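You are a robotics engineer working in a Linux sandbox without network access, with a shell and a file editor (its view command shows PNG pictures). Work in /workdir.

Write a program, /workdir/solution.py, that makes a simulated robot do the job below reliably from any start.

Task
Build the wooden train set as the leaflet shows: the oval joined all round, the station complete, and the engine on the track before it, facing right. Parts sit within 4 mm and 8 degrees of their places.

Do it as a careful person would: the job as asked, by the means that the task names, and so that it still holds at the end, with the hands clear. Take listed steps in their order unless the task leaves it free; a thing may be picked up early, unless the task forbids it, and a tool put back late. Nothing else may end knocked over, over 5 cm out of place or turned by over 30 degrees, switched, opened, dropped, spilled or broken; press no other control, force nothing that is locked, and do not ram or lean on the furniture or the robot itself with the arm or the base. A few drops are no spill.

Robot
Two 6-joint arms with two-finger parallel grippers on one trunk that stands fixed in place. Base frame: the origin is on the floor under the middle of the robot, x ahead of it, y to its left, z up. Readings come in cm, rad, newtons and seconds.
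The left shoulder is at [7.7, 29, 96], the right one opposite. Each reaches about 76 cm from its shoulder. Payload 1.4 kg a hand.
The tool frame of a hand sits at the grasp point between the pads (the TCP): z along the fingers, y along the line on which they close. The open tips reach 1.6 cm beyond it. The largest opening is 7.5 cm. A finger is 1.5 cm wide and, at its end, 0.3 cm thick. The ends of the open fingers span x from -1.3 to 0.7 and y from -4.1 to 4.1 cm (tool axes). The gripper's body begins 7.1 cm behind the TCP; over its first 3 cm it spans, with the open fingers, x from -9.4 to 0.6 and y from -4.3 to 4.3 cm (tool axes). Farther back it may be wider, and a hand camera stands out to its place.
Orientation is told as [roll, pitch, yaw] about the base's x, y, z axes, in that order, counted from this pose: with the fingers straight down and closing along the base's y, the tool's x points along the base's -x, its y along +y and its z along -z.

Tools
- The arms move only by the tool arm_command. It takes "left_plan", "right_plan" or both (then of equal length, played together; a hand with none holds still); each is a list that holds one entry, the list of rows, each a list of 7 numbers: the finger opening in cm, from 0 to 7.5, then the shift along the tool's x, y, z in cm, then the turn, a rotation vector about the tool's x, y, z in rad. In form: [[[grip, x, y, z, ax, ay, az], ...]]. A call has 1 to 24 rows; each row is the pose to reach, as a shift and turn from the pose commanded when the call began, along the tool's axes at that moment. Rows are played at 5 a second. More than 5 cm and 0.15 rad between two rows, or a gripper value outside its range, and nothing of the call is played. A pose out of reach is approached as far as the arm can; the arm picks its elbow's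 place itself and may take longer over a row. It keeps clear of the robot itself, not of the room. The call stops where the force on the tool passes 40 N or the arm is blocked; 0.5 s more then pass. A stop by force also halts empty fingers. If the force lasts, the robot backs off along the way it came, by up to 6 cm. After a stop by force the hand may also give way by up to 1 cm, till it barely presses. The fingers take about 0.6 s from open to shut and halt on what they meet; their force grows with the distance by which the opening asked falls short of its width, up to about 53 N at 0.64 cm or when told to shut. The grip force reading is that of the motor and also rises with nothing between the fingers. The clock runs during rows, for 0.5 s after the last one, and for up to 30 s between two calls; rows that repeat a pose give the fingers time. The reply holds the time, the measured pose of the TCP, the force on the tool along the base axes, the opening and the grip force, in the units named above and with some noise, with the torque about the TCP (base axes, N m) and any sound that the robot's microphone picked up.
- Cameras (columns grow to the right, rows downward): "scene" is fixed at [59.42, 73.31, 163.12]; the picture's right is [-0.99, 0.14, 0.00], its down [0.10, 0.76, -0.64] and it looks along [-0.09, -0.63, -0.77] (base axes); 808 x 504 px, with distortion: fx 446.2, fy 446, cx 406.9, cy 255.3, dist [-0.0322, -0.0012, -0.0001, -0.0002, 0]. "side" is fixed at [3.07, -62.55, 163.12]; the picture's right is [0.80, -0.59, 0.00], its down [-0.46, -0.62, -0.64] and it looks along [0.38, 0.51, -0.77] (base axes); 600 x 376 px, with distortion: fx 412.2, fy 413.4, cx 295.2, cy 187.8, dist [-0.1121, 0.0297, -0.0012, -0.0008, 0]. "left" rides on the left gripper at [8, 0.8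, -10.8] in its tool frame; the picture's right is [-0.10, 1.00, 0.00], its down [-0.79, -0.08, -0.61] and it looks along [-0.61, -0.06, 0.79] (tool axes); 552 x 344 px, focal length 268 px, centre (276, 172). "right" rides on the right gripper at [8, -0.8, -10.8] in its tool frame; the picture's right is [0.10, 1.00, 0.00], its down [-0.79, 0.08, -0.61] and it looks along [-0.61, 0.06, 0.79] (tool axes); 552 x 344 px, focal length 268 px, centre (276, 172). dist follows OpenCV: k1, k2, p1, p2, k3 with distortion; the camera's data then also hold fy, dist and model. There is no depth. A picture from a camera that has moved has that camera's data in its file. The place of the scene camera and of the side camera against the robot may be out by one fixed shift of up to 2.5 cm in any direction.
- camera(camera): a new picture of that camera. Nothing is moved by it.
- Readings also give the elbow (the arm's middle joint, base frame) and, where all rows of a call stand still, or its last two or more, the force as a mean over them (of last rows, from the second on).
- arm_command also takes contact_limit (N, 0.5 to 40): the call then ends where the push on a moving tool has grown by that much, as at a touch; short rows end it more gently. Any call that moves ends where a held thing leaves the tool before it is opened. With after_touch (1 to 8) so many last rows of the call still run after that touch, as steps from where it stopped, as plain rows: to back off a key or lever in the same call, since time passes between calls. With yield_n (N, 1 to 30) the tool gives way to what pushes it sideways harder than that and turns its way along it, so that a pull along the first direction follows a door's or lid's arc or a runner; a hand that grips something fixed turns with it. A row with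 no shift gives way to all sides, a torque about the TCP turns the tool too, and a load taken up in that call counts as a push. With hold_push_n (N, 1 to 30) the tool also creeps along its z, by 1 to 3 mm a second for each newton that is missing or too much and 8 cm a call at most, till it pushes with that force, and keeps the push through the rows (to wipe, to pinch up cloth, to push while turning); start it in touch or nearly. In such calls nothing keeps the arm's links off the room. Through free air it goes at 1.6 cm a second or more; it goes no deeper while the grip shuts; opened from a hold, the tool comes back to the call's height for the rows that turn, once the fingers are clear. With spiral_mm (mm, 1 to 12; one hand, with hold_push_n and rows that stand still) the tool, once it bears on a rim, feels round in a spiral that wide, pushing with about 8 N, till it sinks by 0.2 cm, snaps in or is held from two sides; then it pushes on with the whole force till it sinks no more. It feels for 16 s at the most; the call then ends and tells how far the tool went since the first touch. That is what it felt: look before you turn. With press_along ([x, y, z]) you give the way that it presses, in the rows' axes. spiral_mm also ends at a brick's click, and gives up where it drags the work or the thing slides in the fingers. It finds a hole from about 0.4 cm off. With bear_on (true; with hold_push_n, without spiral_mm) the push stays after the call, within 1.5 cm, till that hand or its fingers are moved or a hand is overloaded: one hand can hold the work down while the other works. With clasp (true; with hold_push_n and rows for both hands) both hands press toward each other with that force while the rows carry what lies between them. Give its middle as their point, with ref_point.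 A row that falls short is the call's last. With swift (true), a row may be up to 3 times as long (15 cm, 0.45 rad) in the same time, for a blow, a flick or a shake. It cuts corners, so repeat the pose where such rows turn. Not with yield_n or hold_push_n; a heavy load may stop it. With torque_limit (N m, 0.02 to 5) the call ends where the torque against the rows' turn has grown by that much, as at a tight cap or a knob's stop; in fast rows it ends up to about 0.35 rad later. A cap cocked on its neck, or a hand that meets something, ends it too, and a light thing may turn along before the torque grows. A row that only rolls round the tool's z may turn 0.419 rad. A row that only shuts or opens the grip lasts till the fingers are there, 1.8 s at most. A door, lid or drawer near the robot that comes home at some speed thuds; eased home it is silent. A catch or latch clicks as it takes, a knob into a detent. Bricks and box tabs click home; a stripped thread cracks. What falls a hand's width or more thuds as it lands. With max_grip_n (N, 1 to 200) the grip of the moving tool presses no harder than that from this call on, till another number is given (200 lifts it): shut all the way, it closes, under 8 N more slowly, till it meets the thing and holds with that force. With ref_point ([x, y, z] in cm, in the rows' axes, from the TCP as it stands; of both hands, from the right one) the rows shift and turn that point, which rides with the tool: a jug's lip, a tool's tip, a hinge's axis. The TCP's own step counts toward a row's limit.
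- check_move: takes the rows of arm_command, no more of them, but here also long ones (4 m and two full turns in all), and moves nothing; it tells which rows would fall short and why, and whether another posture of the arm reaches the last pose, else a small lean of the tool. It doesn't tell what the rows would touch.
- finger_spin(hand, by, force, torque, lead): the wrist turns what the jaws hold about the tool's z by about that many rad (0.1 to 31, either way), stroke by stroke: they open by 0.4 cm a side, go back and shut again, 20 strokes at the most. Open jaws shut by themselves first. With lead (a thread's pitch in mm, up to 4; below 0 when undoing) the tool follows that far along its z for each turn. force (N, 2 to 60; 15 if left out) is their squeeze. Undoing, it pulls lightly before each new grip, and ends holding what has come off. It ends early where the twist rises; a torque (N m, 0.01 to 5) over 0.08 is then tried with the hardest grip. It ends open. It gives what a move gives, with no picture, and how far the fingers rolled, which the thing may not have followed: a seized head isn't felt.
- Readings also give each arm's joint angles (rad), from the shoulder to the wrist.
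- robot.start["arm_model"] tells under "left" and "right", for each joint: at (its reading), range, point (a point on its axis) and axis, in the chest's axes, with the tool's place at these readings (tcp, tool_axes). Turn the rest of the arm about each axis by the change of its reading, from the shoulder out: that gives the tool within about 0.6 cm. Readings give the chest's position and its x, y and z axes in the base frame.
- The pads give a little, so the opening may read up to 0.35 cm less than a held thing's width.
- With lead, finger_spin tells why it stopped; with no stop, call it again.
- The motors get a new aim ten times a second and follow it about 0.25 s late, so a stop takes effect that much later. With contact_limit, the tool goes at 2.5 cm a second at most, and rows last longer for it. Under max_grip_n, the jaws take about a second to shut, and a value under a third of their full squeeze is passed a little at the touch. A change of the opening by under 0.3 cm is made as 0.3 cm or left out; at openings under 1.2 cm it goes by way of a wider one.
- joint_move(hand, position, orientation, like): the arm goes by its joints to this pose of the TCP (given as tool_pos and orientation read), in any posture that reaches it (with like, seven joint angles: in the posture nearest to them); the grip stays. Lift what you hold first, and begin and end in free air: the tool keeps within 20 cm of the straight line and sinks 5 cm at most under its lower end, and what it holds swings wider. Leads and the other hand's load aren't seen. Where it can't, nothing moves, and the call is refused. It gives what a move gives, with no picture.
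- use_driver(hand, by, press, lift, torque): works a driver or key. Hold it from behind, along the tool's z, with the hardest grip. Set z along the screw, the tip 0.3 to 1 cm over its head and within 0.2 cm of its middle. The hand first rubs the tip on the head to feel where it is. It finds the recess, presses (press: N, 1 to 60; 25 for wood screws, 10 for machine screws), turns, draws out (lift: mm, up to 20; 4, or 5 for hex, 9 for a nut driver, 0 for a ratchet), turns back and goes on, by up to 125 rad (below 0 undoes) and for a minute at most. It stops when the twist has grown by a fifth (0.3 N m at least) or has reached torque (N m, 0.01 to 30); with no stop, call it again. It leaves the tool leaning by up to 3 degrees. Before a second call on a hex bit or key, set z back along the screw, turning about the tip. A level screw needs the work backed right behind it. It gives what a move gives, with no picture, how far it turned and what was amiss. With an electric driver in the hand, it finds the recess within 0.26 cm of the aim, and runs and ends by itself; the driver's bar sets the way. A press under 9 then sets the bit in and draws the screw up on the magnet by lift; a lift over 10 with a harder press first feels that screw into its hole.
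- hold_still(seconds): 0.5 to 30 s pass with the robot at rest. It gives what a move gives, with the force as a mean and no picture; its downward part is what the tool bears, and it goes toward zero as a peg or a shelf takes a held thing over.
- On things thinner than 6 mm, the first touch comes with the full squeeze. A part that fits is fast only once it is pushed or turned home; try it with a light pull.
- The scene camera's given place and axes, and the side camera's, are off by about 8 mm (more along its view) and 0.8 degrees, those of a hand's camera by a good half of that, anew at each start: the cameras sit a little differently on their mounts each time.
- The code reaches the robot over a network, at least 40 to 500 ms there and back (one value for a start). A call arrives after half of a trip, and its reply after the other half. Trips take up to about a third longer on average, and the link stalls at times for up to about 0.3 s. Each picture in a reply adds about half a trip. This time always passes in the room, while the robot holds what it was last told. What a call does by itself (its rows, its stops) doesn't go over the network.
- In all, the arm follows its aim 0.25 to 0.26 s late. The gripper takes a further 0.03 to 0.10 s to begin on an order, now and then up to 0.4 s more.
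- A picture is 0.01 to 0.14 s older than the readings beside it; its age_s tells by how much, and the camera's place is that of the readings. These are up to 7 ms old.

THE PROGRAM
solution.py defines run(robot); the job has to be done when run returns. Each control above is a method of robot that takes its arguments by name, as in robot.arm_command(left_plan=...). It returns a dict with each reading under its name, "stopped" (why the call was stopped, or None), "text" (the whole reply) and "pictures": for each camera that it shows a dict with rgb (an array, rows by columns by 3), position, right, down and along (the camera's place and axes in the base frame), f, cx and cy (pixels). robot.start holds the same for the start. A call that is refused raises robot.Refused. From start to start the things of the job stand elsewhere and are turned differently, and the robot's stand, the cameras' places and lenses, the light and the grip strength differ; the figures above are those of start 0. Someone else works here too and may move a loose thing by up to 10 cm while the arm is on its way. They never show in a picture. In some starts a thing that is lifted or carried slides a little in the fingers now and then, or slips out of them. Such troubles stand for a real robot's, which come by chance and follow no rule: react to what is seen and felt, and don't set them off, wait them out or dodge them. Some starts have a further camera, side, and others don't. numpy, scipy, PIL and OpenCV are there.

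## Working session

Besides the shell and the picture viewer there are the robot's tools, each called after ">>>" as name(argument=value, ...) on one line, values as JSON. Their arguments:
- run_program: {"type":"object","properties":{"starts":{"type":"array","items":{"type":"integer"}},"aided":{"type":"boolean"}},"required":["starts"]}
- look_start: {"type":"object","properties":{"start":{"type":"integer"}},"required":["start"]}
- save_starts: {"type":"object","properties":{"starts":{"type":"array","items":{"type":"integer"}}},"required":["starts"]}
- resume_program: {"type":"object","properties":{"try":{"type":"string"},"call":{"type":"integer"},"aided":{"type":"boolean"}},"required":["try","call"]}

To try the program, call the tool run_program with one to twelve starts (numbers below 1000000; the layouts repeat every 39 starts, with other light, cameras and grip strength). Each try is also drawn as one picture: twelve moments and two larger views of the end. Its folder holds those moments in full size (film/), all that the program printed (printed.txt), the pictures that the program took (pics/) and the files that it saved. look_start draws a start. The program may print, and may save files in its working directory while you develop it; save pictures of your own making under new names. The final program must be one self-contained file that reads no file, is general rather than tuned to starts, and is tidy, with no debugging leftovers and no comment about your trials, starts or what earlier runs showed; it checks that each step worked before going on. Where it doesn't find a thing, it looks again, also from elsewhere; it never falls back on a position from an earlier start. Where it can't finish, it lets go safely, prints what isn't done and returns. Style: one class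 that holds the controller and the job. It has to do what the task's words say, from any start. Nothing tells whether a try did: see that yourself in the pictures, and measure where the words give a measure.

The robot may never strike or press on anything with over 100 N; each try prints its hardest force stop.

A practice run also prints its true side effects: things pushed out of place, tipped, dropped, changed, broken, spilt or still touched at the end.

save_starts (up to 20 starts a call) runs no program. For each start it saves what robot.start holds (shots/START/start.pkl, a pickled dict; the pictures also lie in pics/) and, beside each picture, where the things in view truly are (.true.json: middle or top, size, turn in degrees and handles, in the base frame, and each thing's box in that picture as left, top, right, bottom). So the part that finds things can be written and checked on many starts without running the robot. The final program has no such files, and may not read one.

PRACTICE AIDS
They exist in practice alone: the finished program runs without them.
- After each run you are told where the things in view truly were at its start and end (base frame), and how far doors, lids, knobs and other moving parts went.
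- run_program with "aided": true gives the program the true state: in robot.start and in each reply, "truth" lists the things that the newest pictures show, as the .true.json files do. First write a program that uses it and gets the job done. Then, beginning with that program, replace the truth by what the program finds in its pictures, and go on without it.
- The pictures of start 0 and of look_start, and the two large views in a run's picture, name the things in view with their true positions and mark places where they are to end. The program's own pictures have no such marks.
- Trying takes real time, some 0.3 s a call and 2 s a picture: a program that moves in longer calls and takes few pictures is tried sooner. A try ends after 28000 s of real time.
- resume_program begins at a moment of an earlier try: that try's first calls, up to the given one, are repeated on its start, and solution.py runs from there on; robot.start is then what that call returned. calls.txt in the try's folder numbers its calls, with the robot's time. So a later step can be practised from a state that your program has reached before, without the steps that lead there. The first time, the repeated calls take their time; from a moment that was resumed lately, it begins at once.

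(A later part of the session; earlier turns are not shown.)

```bash
cd /workdir && cat src/50_class*
```

```text
# ---------------------------------------------------------------------------------------- the job

PART_SLOTS = 26
HOVER, SAFE_LEVEL, DRAGS, STRAY, BLOCKED = 3.0, 8.5, (7.0, 3.0), 0.24, 8.0
STATES = 60 + 6 * PART_SLOTS
# How far a part may be from where it is expected, if need be: tilt, turn, slide and rise. Only a
# camera that is near can tell the last of these.
SLACKS, NEAR = np.array([(0, 0, 0, 0), (0, 0.1, 0.6, 0), (0.06, 0.1, 0.6, 0.4)]), 30.0
# Where each hand looks from, the first place also being where it waits: x, y, z, yaw and tilt.
LOOKOUTS = ((25, 41, 21, 0, 0), (29, 42, 17, 0.9, 0.1), (42, 34, 16, 0.2, 0.35),
            (40, 17, 16, -0.5, 0.25), (26, 15, 19, -1.2, -0.1), (24, 25, 19, 1.1, 0))


class TrainBuilder:
    """The controller of both arms, its knowledge of the table, and the steps of the leaflet."""

    def __init__(self, robot):
        self.robot = robot
        self.parts = {}
        self.looks = 0
        self.hints, self.losses = [], []
        self.glimpses = []
        self.top, self.walls = np.ones(GRID, bool), np.zeros(GRID, np.float32)
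        self.edge = self.site = None
        self.random = np.random.default_rng(0)
        self.occupants = [None] * len(STEPS)
        self.tallies = Counter()
        self.covariance = np.zeros((STATES, STATES))
        self.arms = []
        for index, (name, side) in enumerate(SIDES.items()):
            rows = np.arange(30 * index, 30 * index + 30)
            self.covariance[rows, rows] = ERROR_SIGMA ** 2
            self.arms.append(Record(name=name, side=side, rows=rows, errors=ERROR_MEAN.copy(),
                                    joints=np.zeros(6), aim=None, opening=FULL_OPENING, width=0.0,
                                    held=None, firm=0.0, mount=None, cloth=CLOTH_COLOUR, view=None,
                                    snags=[]))

    # ------------------------------------------------------------------------------- the filter

    @staticmethod
    def joint_errors(arm, joints):
        sag = arm.errors[SAG] * joint_loads(arm.side, joints)
        return arm.errors[OFFSETS] + sag + arm.errors[PLAY]

    @staticmethod
    def base(arm):
        shoulder = shift(*SHOULDER * [1, arm.side, 1])
        return nudge(shoulder, arm.errors[BASE]) @ inverse(shoulder)

    def tool(self, arm, joints=None):
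        """Where the tool of an arm truly is, now or at other joint readings."""
        joints = arm.joints if joints is None else joints
        return self.base(arm) @ tool_at(arm.side, joints + self.joint_errors(arm, joints))

    def camera(self, arm, joints=None):
        return self.tool(arm, joints) @ arm.mount @ nudge(np.eye(4), arm.errors[MOUNT])

    def joints_for(self, arm, tool):
        """The joint readings at which the tool is truly at a pose, or at each of many."""
        joints = solve_joints(arm.side, inverse(self.base(arm)) @ tool)
        return joints - self.joint_errors(arm, joints if joints.ndim == 1 else arm.joints)

    def tool_twists(self, arm, origin):
        """How each state of the filter moves a point that rides on the tool."""
        frames = links(arm.side, arm.joints + self.joint_errors(arm, arm.joints))
        joints = twists_about(*joint_axes(arm.side, frames), origin)
        shoulder = shift(*SHOULDER * [1, arm.side, 1])
        twists = np.zeros((6, STATES))
        twists[:, arm.rows[:MOUNT.start]] = np.hstack(
            [joints, joints * joint_loads(arm.side, arm.joints), joints,
             frame_twists(shoulder, origin)])
        return twists

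    def mount_twists(self, arm, origin):
        twists = np.zeros((6, STATES))
        twists[:, arm.rows[MOUNT]] = frame_twists(self.camera(arm), origin)
        return twists

    def sight_twists(self, arm, part):
        """How each state of the filter moves a part against the camera of an arm."""
        origin = part.pose[:3, 3]
        return np.eye(STATES)[part.rows] - self.tool_twists(arm, origin) - self.mount_twists(arm, origin)

    def spread(self, twists):
        return twists @ self.covariance @ twists.T

    def measure(self, twists, noise, information, pull):
        """Takes in a measurement of some twists, given as information and pull."""
        common = self.covariance @ twists.T
        gain = common @ np.linalg.inv(np.eye(len(pull)) + information @ (twists @ common + noise))
        self.covariance -= gain @ information @ common.T
        self.covariance = (self.covariance + self.covariance.T) / 2
        change = gain @ pull
        for arm in self.arms:
            arm.errors += change[arm.rows]
        for part in self.parts.values():
            part.pose = nudge(part.pose, change[part.rows])

    def remap(self, rows, twists):
        """Replaces some states by a linear function of all."""
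        self.covariance[rows] = twists @ self.covariance
        self.covariance[:, rows] = self.covariance @ twists.T

    def loosen(self, part, tilt=0.0, yaw=0.0, slide=0.0, rise=0.0):
        self.covariance[part.rows, part.rows] += np.square([tilt, tilt, yaw, slide, slide, rise])

    def sense(self, arm, reply):
        """Takes in an arm's readings; what the hand holds goes with it."""
        joints = np.delete(reply[arm.name + "_joint angles"], 2)
        arm.width = reply[arm.name + "_width"]
        part, before = arm.held, self.tool(arm)
        if part:
            own = np.eye(STATES)[part.rows]
            self.remap(part.rows, own - self.tool_twists(arm, part.pose[:3, 3]))
        play, kept = arm.rows[PLAY], np.where(abs(joints - arm.joints) < 0.0005, 0.8, 0.0)
        self.remap(play, kept[:, None] * np.eye(STATES)[play])
        self.covariance[play, play] += (1 - kept ** 2) * JOINT_PLAY ** 2
        drift = arm.rows[OFFSETS]
        self.covariance[drift, drift] += OFFSET_DRIFT ** 2 * abs(joints - arm.joints).max()
        arm.errors[PLAY] *= kept
        arm.joints = joints
        if part:
            motion = self.tool(arm) @ inverse(before)
            part.pose = motion @ part.pose
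            self.remap(part.rows, block_diag(motion[:3, :3], motion[:3, :3]) @ own
                       + self.tool_twists(arm, part.pose[:3, 3]))
            self.loosen(part, 0.003, 0.002, 0.01, 0.01)

    def add_part(self, kind, shape, pose):
        free = [slot for slot in range(PART_SLOTS) if slot not in self.parts]
        slot = free[0] if free else min(self.parts, key=lambda key: self.parts[key].sightings)
        part = Record(kind=kind, shape=shape, pose=pose, slot=slot, seen=-1, missed=-1, sightings=0,
                      rows=np.arange(60 + 6 * slot, 66 + 6 * slot), resting=False, doubts=0,
                      lamps=0.0)
        self.parts[slot] = part
        self.remap(part.rows, np.zeros((6, STATES)))
        return part

    def forget(self, part):
        if self.known(part):
            del self.parts[part.slot]
            if part.sightings > 1:
                self.losses.append(carry(part.pose, [part.shape.centre])[0] * [1, 1, 0])

    def known(self, part):
        return self.parts.get(part.slot) is part

    def holder(self, part):
        return next((arm for arm in self.arms if arm.held is part), None)

    def rest(self, part, gate=14.0):
        """Takes a part to stand on the table, if that agrees with what is known of it."""
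        upright = flat(*part.pose[:2, 3], yaw_of(part.pose))
        track = self.standing([other for other in self.others(part) if other.shape.edges is not None])
        if clearance(track, upright, (part.shape.sole + part.shape.centre * [1, 1, 0]) / 2) < 0:
            return
        gap = twist_to(upright, part.pose)[[0, 1, 5]]
        twists = np.eye(STATES)[part.rows[[0, 1, 5]]]
        doubt = self.spread(twists) + variances(0.01, 0.01, 0.08)
        if gap @ np.linalg.solve(doubt, gap) < gate:
            information = np.linalg.inv(variances(0.002, 0.002, 0.01))
            self.measure(twists, 0, information, information @ gap)
            part.resting = True

    # ----------------------------------------------------------------------------------- seeing

    def view_of(self, arm, picture):
        """A hand camera's picture, balanced on the cloth and with the hand itself masked."""
        cloth = cloth_colour(picture["rgb"])
        arm.cloth = arm.cloth if cloth is None else cloth
        colour = cv2.GaussianBlur(picture["rgb"].astype(np.float32), (0, 0), 0.6)
        colour *= CLOTH_COLOUR / arm.cloth
        view = Record(pose=self.camera(arm), focal=picture["f"], colour=colour,
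                      centre=np.array([picture["cx"], picture["cy"]]) - 0.5,
                      labels=paint_labels(colour))
        hand = finger_solids(arm.width) + [palm_solid(arm.width)]
        view.hidden = grow(cover(view, hand, self.tool(arm)), 3)
        return view

    def find_mount(self, arm):
        """Finds where a hand's camera sits by the open fingers in its first picture."""
        start, picture = self.robot.start, self.robot.start["pictures"][arm.name]
        self.sense(arm, start)
        tool, camera = shift(*start[arm.name + "_tool_pos"]), shift(*picture["position"])
        tool[:3, :3] = Rotation.from_euler("xyz", start[arm.name + "_orientation"]).as_matrix()
        camera[:3, :3] = Rotation.from_matrix(
            np.c_[picture["right"], picture["down"], picture["along"]]).as_matrix()
        arm.mount = inverse(tool @ DOWN) @ camera
        view, tool = self.view_of(arm, picture), self.tool(arm)
        view.hidden[:] = np.arange(len(view.hidden))[:, None] > 1.25 * view.centre[1]
        fingers, twists = model(finger_solids(arm.width), BLACK), -self.mount_twists(arm, tool[:3, 3])
        fit = fit_model(view, fingers, tool, self.spread(twists), reach=30)
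        fit = fit and fit_model(view, fingers, tool, self.spread(twists), start=fit.pose, reach=6)
        if fit and fit.quality > 0.5:
            self.measure(twists, variances([0.004] * 3, [0.04] * 3), fit.information, fit.pull)

    def look(self, arm, widely=True):
        """Takes a picture with a hand's camera and brings the known parts up to date with it.
        Looking widely also takes in new ones."""
        picture = self.robot.camera(camera=arm.name)["pictures"][arm.name]
        arm.view = view = self.view_of(arm, picture)
        self.looks += 1
        eye = view.pose[:3, 3]
        for part in sorted(self.parts.values(), key=lambda part: (
                part.shape.edges is None, np.linalg.norm(part.pose[:3, 3] - eye))):
            self.track(arm, view, part)
        if self.site is not None and not arm.held:
            self.find_seated(arm, view)
        if widely or self.missing():
            self.detect(arm, view)
        if self.site is not None:
            self.take_stock()
        return view

    def screens(self, view, shape, pose, part=None):
        """The other parts that may hide some of a shape in a picture."""
        pixels = project(view, carry(pose, shape.points))
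        return [(other.shape.solids, other.pose) for other in self.parts.values()
                if other is not part and depth(view, other.pose[:3, 3]) > 3
                and (other.missed < self.looks or self.holder(other))
                and overlap_in_picture(pixels, project(view, carry(other.pose, other.shape.points)))]

    def track(self, arm, view, part):
        """Fits a known part in a picture; it is forgotten if it is plainly gone."""
        view.pose = self.camera(arm)
        shape, held = part.shape, self.holder(part)
        centre = carry(part.pose, [shape.centre])[0]
        distance, ray = depth(view, centre), centre - view.pose[:3, 3]
        steepness = 1 if shape.edges is None or held else -ray[2] / np.linalg.norm(ray)
        if (distance < 4 or np.linalg.norm(ray) > SIGHT or steepness < min(0.3, distance / 80)
                or abs(project(view, centre) / view.centre - 1).max() > 1.6):
            return
        others = self.screens(view, shape, part.pose, part)
        sight = in_sight(view, model_edges(view, shape, part.pose)[0], others).mean()
        if sight < (0.45 if distance > 25 else 0.25 if shape.edges is None else 0.15):
            return
        seated = any(part is other for other in self.occupants)
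        slacks = SLACKS[:3 if distance < NEAR and steepness > 0.45 else 2]
        if sight < 0.35 or seated and part.kind in TOPPLED:
            slacks = SLACKS[:1]
        if len(slacks) == 3 and not (part.resting or held or seated):
            self.loosen(part, 0.03, 0, 0, 0.1)
        twists, scale = self.sight_twists(arm, part), view.focal / distance
        blur, stretch = (2 / scale, 0.02) if shape.edges is None else (1 / scale, 0.003)
        noise = block_diag(0.005 * blur ** 2 * np.eye(3),
                           0.08 * blur ** 2 * np.eye(3) + stretch ** 2 * np.outer(ray, ray))
        least = 0.5 if held or part.kind == "station" else 0.6 if shape.edges is None else 0.7
        fit, overlap = refit(view, shape, part.pose, self.spread(twists) + noise, others, slacks, least)
        if fit:
            self.loosen(part, *fit.slack)
            part.resting &= not fit.slack[0]
            self.measure(twists, noise, fit.information, fit.pull)
            part.seen, part.quality = self.looks, fit.quality
            part.sightings += 1
            if not part.resting and not held:
                self.rest(part)
            if shape is MODELS["signal"] and not held:
                self.find_lamps(view, part, fit.pose, others)
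        elif not (seated and distance > NEAR and overlap > 0.5):
            part.missed = self.looks
            if sight > 0.6 and steepness > 0.3 and overlap < (0.08 if seated else 0.35) and not held:
                self.forget(part)

    def find_lamps(self, view, signal, pose, others):
        """Weighs up which two faces of the signal bear the lamps, and turns its model to suit."""
        faces = pose @ turn(2, np.arange(4) * PI / 2)
        lamps = carry(faces, [RED_LAMP])[:, 0]
        toward = view.pose[:3, 3] - lamps
        distances = np.linalg.norm(toward, axis=1)
        facing = -(faces[:, :3, 1] * toward).sum(1) / distances
        red = lookup(view.colour @ PAINT_MIX[RED], project(view, lamps), 0) > 35
        clear = in_sight(view, lamps, others) & (facing > 0.3)
        signal.lamps += (clear * np.where(red, 2, -1) * facing * 20 / distances) @ [1, -1, 1, -1]
        if signal.lamps < 0:
            signal.pose = signal.pose @ turn(2, -np.copysign(PI / 2, signal.pose[0, 0]))
            signal.lamps *= -1

    def find_seated(self, arm, view):
        """Looks in the seats of finished steps for parts that have been lost from sight."""
        for step, part in zip(STEPS, self.occupants):
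            pose = self.site @ step.pose
            if (self.tallies["done", step.index] and (not part or part.missed == self.looks)
                    and 4 < depth(view, pose[:3, 3]) < NEAR + 10):
                others = [screen for screen in self.screens(view, step.shape, pose)
                          if screen[0] is not step.shape.solids
                          or np.linalg.norm(screen[1][:3, 3] - pose[:3, 3]) > 3.5]
                fit = refit(view, step.shape, pose, SEAT_SPREAD, others, SLACKS[:1], 0.75)[0]
                if fit and fit.sight > 0.5:
                    self.enrol(arm, view, step.kind, step.shape, fit.pose)

    def explained(self, view, key):
        """The pixels in which no new part of a paint is to be sought. One that has gone astray
        during the work may lie on the track or the platform."""
        astray = self.site is not None and key in [MODELS[kind].key for kind in self.missing()]
        mask = view.hidden.copy()
        for part in self.parts.values():
            if (part.missed < self.looks or self.holder(part)) and depth(view, part.pose[:3, 3]) > 3:
                solids = [body for body in part.shape.solids
                          if not astray or body.paint == key or body.paint not in (WOOD, BLUE)]
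                mask |= grow(cover(view, solids, part.pose), 2)
        return mask

    def detect(self, arm, view):
        """Adds the parts that a picture shows and that are not yet known."""
        view.pose = self.camera(arm)
        for key in (BLUE, WOOD, RED, YELLOW, LEAF, WHITE):
            known = self.explained(view, key)
            mask = ((view.labels == key) & ~known).astype(np.uint8)
            mask = cv2.morphologyEx(mask, cv2.MORPH_OPEN, np.ones((2, 2), np.uint8), anchor=(0, 0))
            if key == WHITE:
                mask = cv2.morphologyEx(mask, cv2.MORPH_TOPHAT, np.ones((27, 27), np.uint8))
            ground = (view.labels == CLOTH) | known ^ self.explained(view, None)
            for blob in blobs(mask, ground, known):
                place = at_height(view, blob.centre, 1.5)
                if self.identify(arm, view, (view.labels == key) & ~known, key, blob):
                    view.pose = self.camera(arm)
                    known = self.explained(view, key)
                elif blob.area * (depth(view, place) / view.focal) ** 2 > 2:
                    self.hints.append(place)

    def identify(self, arm, view, mask, key, blob):
        """Tries each kind of part of a paint, turned all ways, on a patch of that paint."""
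        shapes, grounds = list(MODELS.items()), [0.0]
        if self.site is not None:
            shapes += [(kind, TOPPLED[kind]) for kind in self.missing() if kind in TOPPLED]
            chart = widen(self.standing(), 1.0)
            grounds += [top for top in (TRACK_TOP, PLATFORM_TOP)
                        if abs(chart[cells(at_height(view, blob.centre, top + 1))] - top) < 0.3]
        best = Record(merit=0.0)
        for (kind, shape), ground in product(shapes, grounds):
            for pose in guess_poses(view, shape, mask, blob, ground) if shape.key == key else ():
                fit, others = Record(pose=pose), self.screens(view, shape, pose)
                for reach in (8, 5, 3):
                    fit = fit and fit_model(view, shape, pose, GUESS_SPREAD, others, fit.pose, reach)
                if fit and fit.quality > 0.7 and (
                        fit.sight > 0.55 and fit.matches > 25 or kind == "station" and fit.matches > 120):
                    overlap = match_template(view, shape, fit.pose, mask, 0)[0]
                    merit = fit.quality + overlap + 0.3 * fit.sight - 0.01 * fit.surprise
                    away = np.linalg.norm(abs(carry(fit.pose, [shape.centre])[0, :2]) - SHOULDER[:2])
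                    if overlap > 0.5 and away < REACH + 3 and merit > best.merit:
                        best = Record(merit=merit, pose=fit.pose, kind=kind, shape=shape)
        return self.enrol(arm, view, best.kind, best.shape, best.pose) if best.merit else None

    def enrol(self, arm, view, kind, shape, pose):
        """Takes in a part that a picture shows, in place of older notions of what is there."""
        for other in list(self.parts.values()):
            gap = np.linalg.norm(carry(other.pose, [other.shape.centre]) - carry(pose, [shape.centre]))
            kinds, same = (kind, other.kind), other.shape.key == shape.key
            if np.linalg.norm(other.pose[:3, 3] - pose[:3, 3]) < 3.5 or same and gap < 3.5:
                if (kinds == ("straight", "station") or same and self.holder(other)
                        or kind == other.kind and other.seen == self.looks and gap < 1.2):
                    return None
                if kinds == ("station", "straight") or same and other.seen < self.looks:
                    self.forget(other)
        part, (x, y) = self.add_part(kind, shape, pose), pose[:2, 3]
        if shape.folds == ROUND:
            part.pose = pose @ turn(2, np.arctan2(y - np.sign(y) * SHOULDER[1], x - SHOULDER[0])
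                                    - yaw_of(pose))
        elif shape is MODELS["signal"]:
            part.pose = pose @ turn(2, wrap(yaw_of(pose), PI / 2) - PI / 2 - yaw_of(pose))
        self.remap(part.rows, self.tool_twists(arm, pose[:3, 3]))
        self.loosen(part, 0.05, 0.1, 0.5, 0.5)
        if depth(view, pose[:3, 3]) > NEAR:
            self.rest(part, np.inf)
        self.track(arm, view, part)
        if part.seen < self.looks:
            self.forget(part)
            return None
        return part

    # ----------------------------------------------------------------------------------- moving

    def play(self, arm, aims, pace=1.0):
        """Commands an arm through some joint angles, in rows as long as they may be."""
        rows = [arm.aim]
        for aim in aims:
            tools = tool_at(arm.side, np.linspace(rows[-1], aim, 11))
            steps = inverse(tools[:-1]) @ tools[1:]
            length = max(np.linalg.norm(steps[:, :3, 3], axis=1).max() / 4.5,
                         Rotation.from_matrix(steps[:, :3, :3]).magnitude().max() / 0.135)
            rows += list(np.linspace(rows[-1], aim, int(10 * length / pace) + 2)[1:])
        for first in range(1, len(rows), 20):
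            batch = np.array(rows[first:first + 20])
            steps = inverse(tool_at(arm.side, arm.aim)) @ tool_at(arm.side, batch)
            plan = np.c_[np.full(len(batch), arm.opening), steps[:, :3, 3],
                         Rotation.from_matrix(steps[:, :3, :3]).as_rotvec()]
            reply = self.robot.arm_command(**{arm.name + "_plan": [plan.tolist()]})
            self.sense(arm, reply)
            arm.aim = batch[-1]
            if reply["stopped"] or abs(arm.aim - arm.joints).max() > 0.15:
                arm.aim = arm.joints
                raise RuntimeError(f"the {arm.name} arm was stopped: {reply['stopped']}")

    def follow(self, arm, path, pace=1.0):
        """Moves an arm through joint readings; the commands lead them by the joints' friction."""
        changes = np.diff([arm.joints] + list(path), axis=0)
        aims = list(path + DEAD_BAND * np.tanh(changes / 0.0035))
        self.play(arm, aims + aims[-1:] * (3 if aims[-1][2] < BENT_ELBOW else 0), pace)

    def jump(self, arm, joints):
        """Sends an arm through free air to joint angles, after which its command is known."""
        tool = tool_at(arm.side, joints)
        self.sense(arm, self.robot.joint_move(
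            hand=arm.name, position=(tool[:3, 3] + [0, 0, TABLE_HEIGHT]).tolist(),
            orientation=Rotation.from_matrix((tool @ DOWN)[:3, :3]).as_euler("xyz").tolist(),
            like=np.insert(joints, 2, 0).tolist()))
        arm.aim = joints

    def grip(self, arm, opening):
        arm.opening = opening
        self.play(arm, [arm.aim] * 2)

    @staticmethod
    def lookout(arm, index):
        x, y, z, yaw, tilt = LOOKOUTS[index]
        tool = shift(x, arm.side * y, z) @ turn(2, arm.side * yaw) @ turn(1, -tilt) @ DOWN
        return solve_joints(arm.side, tool)

    def survey(self):
        """Looks over the table with both hands, charts it and picks the site for the oval."""
        for arm in self.arms:
            self.jump(arm, self.lookout(arm, 0))
        for arm in self.arms:
            self.grip(arm, 0.0)
            for index in (5, 4, 3, 2, 1, 0):
                self.follow(arm, [self.lookout(arm, index)])
                self.glimpse(arm)
        self.chart_table()
        self.search()
        self.choose_site()

    def glimpse(self, arm):
        """Looks, and keeps the cloth in the picture for the chart of the table."""
        view = self.look(arm)
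        self.glimpses.append(Record(arm=arm, joints=arm.joints, focal=view.focal, centre=view.centre,
                                    cloth=~grow((view.labels != CLOTH) | view.hidden, 1)))

    def chart_table(self):
        """Charts the open table top, the frame of its near edge, and what stands round it."""
        cloth = relief((part.shape, part.pose) for part in self.parts.values()) > 0
        for glimpse in self.glimpses:
            glimpse.pose = self.camera(glimpse.arm, glimpse.joints)
            cloth |= seen_from_above(glimpse, glimpse.cloth)
        cloth = grow(~grow(~cloth, 3), 3)
        self.top = ~grow(~grow(cloth, 24), 24)
        places = np.stack(np.indices(GRID), -1) * CELL + CORNER
        yaws = np.radians(np.arange(-35, 35, 0.5))
        frames = turn(2, yaws)[:, :2, :2]
        bounds = np.percentile(places[::4, ::4][self.top[::4, ::4]] @ frames, (1, 99), axis=1)
        best = ((bounds[1] - bounds[0]) @ [1, 0.5]).argmin()
        ahead, aside = np.moveaxis(places @ frames[best], -1, 0)
        near, right, left = bounds[0, best, 0], bounds[0, best, 1], bounds[1, best, 1]
        self.edge = flat(near / np.cos(yaws[best]), 0, yaws[best])
        walls = ~self.top & (ahead > near + 25) & (aside > right + 3) & (aside < left - 3)
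        self.walls = np.float32(40) * (walls | (aside < right - 7))
```

```bash
cd /workdir && sed -n 1,380p src/60_work*
```

```text
    def inspect(self, point, facing=(0, 0, 1)):
        """Has the better placed free hand look at a point that faces some way. It does so from a
        new side each time."""
        best = Record(cost=np.inf)
        for arm in [arm for arm in self.arms if not arm.held]:
            x, y, z, yaw, tilt = self.random.uniform((-32, -28, 12, -1.7, -0.2),
                                                     (12, 28, 20, 1.7, 0.7), (1500, 5)).T
            x, y = x + point[0], y + point[1]
            tools = (shift(x, y, z) @ turn(2, yaw + np.arctan2(y - arm.side * SHOULDER[1], x))
                     @ turn(1, -tilt) @ DOWN)
            cameras = tools @ inverse(self.tool(arm)) @ self.camera(arm)
            local = carry(inverse(cameras), [point])[:, 0]
            pixels = arm.view.focal * local[:, :2] / np.maximum(local[:, 2:], 1) + arm.view.centre
            hidden = grow(np.pad(arm.view.hidden[1:-1, 1:-1], 1, constant_values=True), 45)
            costs = (2 * np.linalg.norm(local, axis=1) - (cameras[:, :3, 3] - point) @ facing
                     + 0.3 * np.maximum(0, -arm.side * y))
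            joints = self.joints_for(arm, tools)
            able = ((joint_room(joints) > 0.15) & (body_room(arm.side, joints) > 2.4)
                    & ~lookup(hidden, pixels, True))
            able[able] = clearance(widen(self.walls, 3), tools[able], hand_points(arm.width)) > 0
            costs[~able] = np.inf
            if costs.min() < best.cost:
                best = Record(cost=costs.min(), arm=arm, tool=tools[costs.argmin()])
        if best.cost < np.inf:
            self.travel(best.arm, best.tool)
            self.look(best.arm)

    def find_front(self, signal):
        """Looks at the signal from the side till it is plain which faces bear the lamps."""
        for face in range(4):
            if signal.lamps < 0.6 and self.known(signal):
                normal = -(signal.pose @ turn(2, face * PI / 2))[:3, 1]
                self.inspect(carry(signal.pose, [RED_LAMP])[0], 1.6 * normal)
                self.say("lamps", signal.lamps)  # dev

    def missing(self):
        kinds = [part.kind for part in self.parts.values()]
        return [kind for kind, shape in MODELS.items() if kinds.count(kind) < shape.count]

    def search(self):
        """Looks for missing parts: first where one was lost or something showed, then all over."""
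        top = ~grow(~self.top, 10)
        grid = [np.array([x, y, 0.0]) for x in (28, 48, 66) for y in range(-54, 55, 18)]
        visited = self.losses[:-3:-1] * 2
        for point in visited:
            if self.missing():
                self.inspect(point)
        while self.missing():
            explained = widen(self.standing(), 2) > 0
            hints = [hint for hint in self.hints[::-1] if not explained[cells(hint)]]
            points = [point for point in hints + grid if top[cells(point)] and point[0] < 84
                      and all(np.linalg.norm(point - other) > 7 for other in visited)]
            if not points:
                break
            visited.append(points[0])
            self.say("search", self.missing(), points[0])  # dev
            self.inspect(points[0])
        self.hints.clear()

    # ------------------------------------------------------------------------- room to move in

    def standing(self, parts=None):
        """A chart of the heights of some parts, or of all that are not in a hand."""
        if parts is None:
            parts = [part for part in self.parts.values() if not self.holder(part)]
        return relief((part.shape, part.pose) for part in parts)

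    def others(self, part):
        return [other for other in self.parts.values() if other is not part]

    def obstacles(self, part):
        """Charts of what to keep off when moving a part, each with the price of not doing so."""
        loose = {other.slot for other in self.loose()}
        movable = self.standing([other for other in self.others(part) if other.slot in loose])
        fixed = self.standing([other for other in self.others(part) if other.slot not in loose])
        fixed = np.maximum(fixed, widen(self.walls, 0.5))
        everything = np.maximum(fixed, movable)
        return [(widen(fixed, 0.25), np.inf), (widen(movable, 0.5), BLOCKED),
                (widen(everything, 0.75), 1.0), (widen(everything, 1.5), 0.4)]

    def tool_costs(self, arm, tools, opening, obstacles, costs):
        """Adds to costs how awkward it is for a hand to come down to each of some poses."""
        costs = costs + np.zeros(tools.shape[:-2])
        for height in (0, 1.5):
            able = np.isfinite(costs)
            joints = self.joints_for(arm, shift(z=height) @ tools[able])
            snags = sum(abs(joints - snag).max(1) < 0.25 for snag in arm.snags)
            costs[able] += awkwardness(arm.side, joints) + 0.8 * snags
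        able = np.isfinite(costs)
        points = carry(tools[able], hand_points(opening))
        under = cells(points)
        for chart, price in obstacles:
            costs[able] += np.where((points[..., 2] < chart[under]).any(-1), price, 0)
        return costs

    def seating_costs(self, arm, shape, poses, obstacles, costs=0.0):
        """The same for each seat of a part and each plain grip. The camera should have a free view
        and look well down, but not straight along a part that stands tall."""
        plain = shape.grasps[0]
        tools = poses[:, None] @ plain.grips
        mouths = poses[:, None, None, :3, 3] + (0, 0, 2.0)
        lines = mouths + np.linspace(0.15, 0.8, 12)[:, None] * (carry(tools, [CAMERA]) - mouths)
        costs = (costs + 2 * (lines[..., 2] < obstacles[0][0][cells(lines)]).any(-1)
                 + 8 * np.maximum(np.arccos(-tools[..., 2, 2].clip(-1, 1)) - 0.4, 0)
                 + 12 * (shape.centre[2] > 2.9) * np.maximum(tools[..., 2, 0], 0))
        return self.tool_costs(arm, tools, plain.opening, obstacles, costs)

    def pick_costs(self, arm, part, way, obstacles):
        """The cost of each grip of a grasp, on a part where it lies."""
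        poses, costs = part.pose @ way.swings, way.costs
        if way.skew:
            costs = costs + sum(np.where(clearance(chart, poses, part.shape.sole) < -0.1, price, 0)
                                for chart, price in obstacles)
            obstacles = obstacles + [(widen(self.standing([part]), 0.25), np.inf)]
        return self.tool_costs(arm, poses @ way.grips, way.opening, obstacles, costs)

    def plan(self, part, goals, obstacles, extra=None):
        """The easiest way to take a part straight to its seat or, given an extra cost for each,
        to one of some spots."""
        shape, best, holder = part.shape, Record(cost=np.inf, part=part), self.holder(part)
        ways = shape.grasps[:1] if extra is None or holder else shape.grasps
        for way, arm in product(ways, [holder] if holder else self.arms):
            if holder:
                grips, costs = (inverse(part.pose) @ self.tool(arm))[None], np.zeros(1)
            else:
                grips, costs = way.grips, self.pick_costs(arm, part, way, obstacles)
            if extra is None and not holder:
                costs = self.seating_costs(arm, shape, goals, obstacles, costs)
            else:
                costs = costs + (0 if extra is None else extra[:, None])
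                costs = self.tool_costs(arm, goals[:, None] @ grips, way.width + 1.4, obstacles,
                                        np.where(costs < best.cost, costs, np.inf))
            goal, grip = np.unravel_index(costs.argmin(), costs.shape)
            if costs[goal, grip] < best.cost:
                best = Record(cost=costs[goal, grip], part=part, arm=arm, goal=goals[goal], way=way,
                              grip=grips[grip], swing=way.swings[grip])
        return best

    def stopovers(self, part, shape, goals, obstacles, aside):
        """Free spots for a part in some shape, and the costs of going on from them to one of some
        poses. A part that is put aside stays clear of the oval."""
        plain = shape.grasps[0]
        x, y, yaw = self.random.uniform((20, -55, -PI), (66, 55, PI), (4000, 3)).T
        near = carry(part.pose, [part.shape.centre])[0, :2, None]
        x[:48], y[:48] = near
        x[48:200], y[48:200] = near + self.random.normal(0, 6, (2, 152))
        spots = flat(x, y, yaw) @ shift(*-shape.centre[:2])
        taken = np.max([widen(self.standing(self.others(part)), 2.25), widen(self.walls, 6),
                        grow(~self.top, 10)], axis=0)
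        oval = widen(relief((step.shape, self.site @ step.pose) for step in OVAL), 3.5)
        spots = spots[clearance(taken, spots, shape.sole) >= 0][:400]
        inside = clearance(oval, spots, shape.sole) < 0
        onward = np.full(len(spots), 12.0)
        for arm in self.arms:
            costs = self.seating_costs(arm, shape, goals, obstacles, plain.costs).min(0)
            easy = np.argsort(costs)[:24]
            costs = self.tool_costs(arm, spots[:, None] @ plain.grips[easy], plain.opening,
                                    obstacles, costs[easy])
            onward = np.minimum(onward, costs.min(1))
        ways = np.linalg.norm(spots[:, :3, 3] - part.pose[:3, 3], axis=1)
        return spots, onward + np.where(inside, np.inf if aside else 0.3, 0) + 0.02 * ways

    def plan_stopover(self, part, goals, obstacles, aside):
        """The best way to a free spot. A toppled part is stood up there or, failing that, laid so
        that it can be."""
        spots, extra = self.stopovers(part, MODELS[part.kind], goals, obstacles, aside)
        if part.shape is not MODELS[part.kind]:
            spots = spots @ inverse(part.shape.upright)
            lying, more = self.stopovers(part, part.shape, spots[-100:], obstacles, aside)
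            spots, extra = np.vstack([spots, lying]), np.r_[extra, more + 2]
        return self.plan(part, spots, obstacles, extra)

    def blocker(self, plan):
        """Another loose part that is in the way of a plan, if there is one."""
        part, way, swung = plan.part, plan.way, plan.part.pose @ plan.swing
        points = [carry(plan.goal @ plan.grip, hand_points(way.width + 1.4))]
        if not plan.arm.held:
            points.append(carry(swung @ plan.grip, hand_points(way.opening)))
        if way.skew:
            points.append(carry(swung, part.shape.sole) + [0, 0, 0.1])
        return next((other for other in self.loose() if other is not part and clearance(
            widen(self.standing([other]), 0.5), np.eye(4), np.vstack(points)) < 0), None)

    def squatters(self, shape, poses, margin):
        """The loose parts that lie within a margin of where a shape is to go."""
        room = widen(relief((shape, pose) for pose in poses), margin) > 0
        return [part for part in self.loose()
                if not self.holder(part) and (room & (self.standing([part]) > 0)).any()]

    def reachable(self, arm, tools):
        """Joint readings for poses of the tool, or as near to them as the arm and the trunk allow."""
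        joints = self.joints_for(arm, shift(np.arange(0, 6, 0.25)[:, None]) @ tools)
        first = np.minimum(body_room(arm.side, joints), BODY_GAP).argmax(0)
        return np.clip(joints[first, np.arange(len(tools))], JOINT_LOW + 0.02, JOINT_HIGH - 0.02)

    def straight_path(self, arm, start, goal):
        twist = twist_to(goal, start)
        count = int(max(np.linalg.norm(twist[3:]) / 2.5, np.linalg.norm(twist[:3]) / 0.12)) + 1
        return list(self.reachable(arm, np.array(
            [nudge(start, share * twist) for share in np.arange(1, count + 1) / count])))

    def glide(self, arm, tool, pace=1.0):
        self.follow(arm, self.straight_path(arm, self.tool(arm), tool), pace)

    def travel(self, arm, goal):
        """Takes a hand up, over whatever is in the way and down to a pose. A load stays low."""
        if not np.allclose(goal, self.tool(arm, self.lookout(arm, 0))):
            self.park(self.arms[arm is self.arms[0]])
        start, points = self.tool(arm), hand_points(arm.width)
        if arm.held:
            points = np.vstack([points, carry(inverse(start) @ arm.held.pose, arm.held.shape.sole)])
        chart = widen(np.maximum(self.standing() + 1.5, self.walls), 2.0)
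        best = Record(cost=np.inf)
        for level, inward in product((3.5, 5.5, 9, 11.5, 15)[0 if arm.held else 2:], (0, 7, 14)):
            ends = [shift(z=max(0, level - carry(tool, points)[:, 2].min())) @ tool
                    for tool in (start, goal)]
            pulls = [SHOULDER[:2] * [1, arm.side] - tool[:2, 3] for tool in ends]
            near = [shift(*pull * np.clip(np.linalg.norm(pull) - 28, 0, inward) / np.linalg.norm(pull))
                    @ tool for pull, tool in zip(pulls, ends)]
            way = self.reachable(arm, np.array([ends[0], *near, ends[1]]))
            joints = np.vstack([np.linspace(way[i], way[i + 1], count)
                                for i, count in enumerate((5, 30, 5))])
            tools = self.base(arm) @ tool_at(arm.side, joints + self.joint_errors(arm, arm.joints))
            hits = (clearance(chart, tools, points) < 0) | (body_room(arm.side, joints) < 0.6)
            cost = hits.sum() + 0.02 * (level + inward)
            if cost < best.cost:
                best = Record(cost=cost, ends=ends, way=list(way[1:] if inward else way[3:]))
        self.say("travel hits", best.cost) if best.cost > 1 else None  # dev
        self.follow(arm, self.straight_path(arm, start, best.ends[0]) + best.way
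                    + self.straight_path(arm, best.ends[1], goal))

    def park(self, arm):
        home = self.lookout(arm, 0)
        if abs(arm.joints - home).max() > 0.1:
            self.travel(arm, self.tool(arm, home))

    # ------------------------------------------------------------------------ taking and setting

    def sight(self, arm, part, roughly=False):
        """Looks, and fails unless the picture shows a part. Roughly, its paint being in the right
        place will do, as the edges are lost in a very flat view."""
        view = self.look(arm, False)
        if part.seen < self.looks and not (roughly and self.known(part) and match_template(
                view, part.shape, part.pose, view.labels == part.shape.key, 3)[0] > 0.55):
            if not arm.held:
                self.forget(part)
            raise RuntimeError(f"the {part.kind} is not where it was expected")

    def confirm(self, part, planned):
        """Fails if a part has turned out to be far from the pose that a plan was made for."""
        change = twist_to(part.pose, planned)
        if not self.known(part) or np.linalg.norm(change[3:]) > 2 or np.linalg.norm(change[:3]) > 0.3:
            raise RuntimeError(f"the {part.kind} is not where it was expected")

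    def holding_at(self, arm, pose):
        """The pose of the tool that brings the part it holds to a pose."""
        return pose @ inverse(arm.held.pose) @ self.tool(arm)

    def pick(self, plan):
        """Closes the fingers on the part of a plan, looking on the way down."""
        arm, part, shape, planned = plan.arm, plan.part, plan.part.shape, plan.part.pose.copy()
        grip, arm.opening = plan.swing @ plan.grip, plan.way.opening
        top = carry(part.pose, shape.points)[:, 2].max()
        tips = carry(part.pose @ grip, [[0, 0, TIP]])[0, 2]
        self.travel(arm, shift(z=max(SAFE_LEVEL, top + 2.5) - tips) @ part.pose @ grip)
        self.look(arm)
        self.confirm(part, planned)
        self.glide(arm, shift(z=top + 0.8 - tips) @ part.pose @ grip)
        self.sight(arm, part, roughly=True)
        self.confirm(part, planned)
        for height in (top + 0.3 - tips, 0.0):
            goal = shift(z=height) @ part.pose @ grip
            for _ in range(3):
                if np.linalg.norm(twist_to(goal, self.tool(arm))[3:]) > 0.17:
                    self.glide(arm, goal)
            off = twist_to(goal, self.tool(arm))
            if abs(off[3:] @ goal[:3, 1]) > 0.35 or np.linalg.norm(off[3:]) > 0.8:
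                raise RuntimeError(f"the fingers do not get round the {part.kind}")
        self.note("grip", arm, part, self.tool(arm) @ inverse(grip))  # dev
        self.grip(arm, 0.0)
        if abs(arm.width - plan.way.width + 0.1) > 0.5:
            raise RuntimeError(f"the fingers did not close on the {part.kind} as they should")
        part.pose = part.pose @ plan.swing
        self.loosen(part, slide=abs(plan.way.skew))
        self.clamp(arm, part, plan.grip)

    def clamp(self, arm, part, grip):
        """Takes in that the fingers have centred a part and turned it square to them."""
        tool = self.tool(arm)
        self.loosen(part, 0.02, 0.1, 0.2, 0.02)
        select = block_diag(tool[:3, [0, 2]].T, tool[:3, 1])
        own = frame_twists(shift(*part.pose[:3, 3]), tool[:3, 3]) @ np.eye(STATES)[part.rows]
        gap = select @ twist_to(tool, part.pose @ grip)
        information = np.linalg.inv(variances(0.015, 0.025, 0.06))
        self.measure(select @ (own - self.tool_twists(arm, tool[:3, 3])), 0, information,
                     information @ gap)
        arm.held, arm.firm, part.resting = part, arm.width, False

    def take(self, plan):
        """Gets the part of a plan into the hand and clear of the table."""
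        if not plan.arm.held:
            self.pick(plan)
            self.glide(plan.arm, shift(z=HOVER) @ self.tool(plan.arm), 0.4)
            self.look(plan.arm, False)
            self.note("lifted", plan.arm, plan.part, self.tool(plan.arm) @ inverse(plan.grip))  # dev

    def release(self, arm, step=None):
        """Leaves the held part on the table or in the seat of a step: opens the fingers a little
        and takes them up."""
        part, arm.held = arm.held, None
        self.grip(arm, min(arm.width + 1.1, FULL_OPENING))
        top = carry(part.pose, part.shape.points)[:, 2].max()
        tips = carry(self.tool(arm), [[0, 0, TIP]])[0, 2]
        if step and step.entry == HOLE_DEPTH and self.occupants[0]:
            station = self.occupants[0]
            part.pose = shift(*(station.pose @ step.pose)[:3, 3]) @ turn(2, yaw_of(part.pose))
            self.remap(part.rows, frame_twists(shift(*station.pose[:3, 3]), part.pose[:3, 3])
                       @ np.eye(STATES)[station.rows])
            self.loosen(part, 0.015, 0.04, 0.03, 0.02)
        else:
            part.pose = shift(z=(step.pose[2, 3] if step else 0) - part.pose[2, 3]) @ part.pose
            self.loosen(part, 0.02, 0.02, 0.08, 0.15)
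        part.sightings, part.doubts = 1, 0
        self.losses.append(part.pose[:3, 3])
        self.jostle(part)
        self.glide(arm, shift(z=top + 1.5 - tips) @ self.tool(arm), 0.4)
        self.take_stock()
        self.look(arm)

    def jostle(self, part):
        """Allows for a part having pushed its neighbours a little."""
        for other in self.others(part):
            if np.linalg.norm(other.pose[:3, 3] - part.pose[:3, 3]) < 20:
                self.loosen(other, 0, 0.003 if other.kind == "station" else 0.006, 0.04)

    def set_down(self, plan):
        """Carries out a plan that ends with its part standing on the table."""
        arm, part, goal = plan.arm, plan.part, plan.goal
        self.take(plan)
        if goal[2, 2] < 0.5:
            goal, part.pose = goal @ part.shape.upright, part.pose @ part.shape.upright
            part.shape = MODELS[part.kind]
        self.travel(arm, self.holding_at(arm, shift(z=2.0) @ goal))
        self.look(arm)
        if self.squatters(part.shape, [goal], 0.5):
            raise RuntimeError(f"the spot for the {part.kind} is taken")
        for _ in range(3):
            self.glide(arm, self.holding_at(arm, shift(z=-0.2) @ goal), 0.3)
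            if carry(part.pose, part.shape.sole)[:, 2].min() < 0.1:
                break
        self.note("down", arm, part, goal)  # dev
        self.release(arm)

    def plan_drag(self, part):
        """The easiest way to draw a part along with shut fingers: hooked behind it or, failing
        that, pressed on its top."""
        obstacles, chart, best = self.obstacles(part), self.standing([part]), Record(cost=np.inf)
        tops = carry(part.pose, np.vstack([part.shape.centre, part.shape.grasps[0].sites]))
        tops[:, 2] = chart[cells(tops)]
        ways = np.vstack([length * turn(2, np.arange(24) * PI / 12)[:, :3, 0] for length in DRAGS])
        swept = [shift(*share * ways.T) @ part.pose for share in (0.35, 0.7, 1)]
        crowding = sum(np.where(clearance(other, poses, part.shape.sole) < -0.1, price, 0)
                       for (other, price), poses in product(obstacles, swept))
        obstacles.append((np.full(GRID, 0.7), np.inf))
        for arm in self.arms:
            ease = np.linalg.norm((tops[0] + ways)[:, :2] - (38, 20 * arm.side), axis=1)
            choice = (ease + crowding).argmin()
            way = ways[choice]
            behind = tops[0] - np.outer(np.arange(0, 12, CELL), way / np.linalg.norm(way))
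            hook = behind[(chart[cells(behind)] < tops[0, 2] - 0.5).argmax() + 2] - (0, 0, 0.2)
            spots = self.random.integers(len(tops), size=40000)
            yaw, tilt, roll = self.random.uniform((-PI, 0, -PI), (PI, 1.45, PI), (len(spots), 3)).T
            tools = (shift(*np.vstack([hook, tops[1:]])[spots].T) @ turn(2, yaw)
                     @ shift(0.4 * tilt, 0, 0.3) @ turn(1, -tilt) @ turn(2, roll) @ DOWN
                     @ shift(z=-TIP))
            costs = crowding[choice] + tilt + 3 * (spots > 0)
            for pose in (np.eye(4), shift(*way)):
                costs = self.tool_costs(arm, pose @ tools, 0.0, obstacles, costs)
            if costs.min() < best.cost:
```

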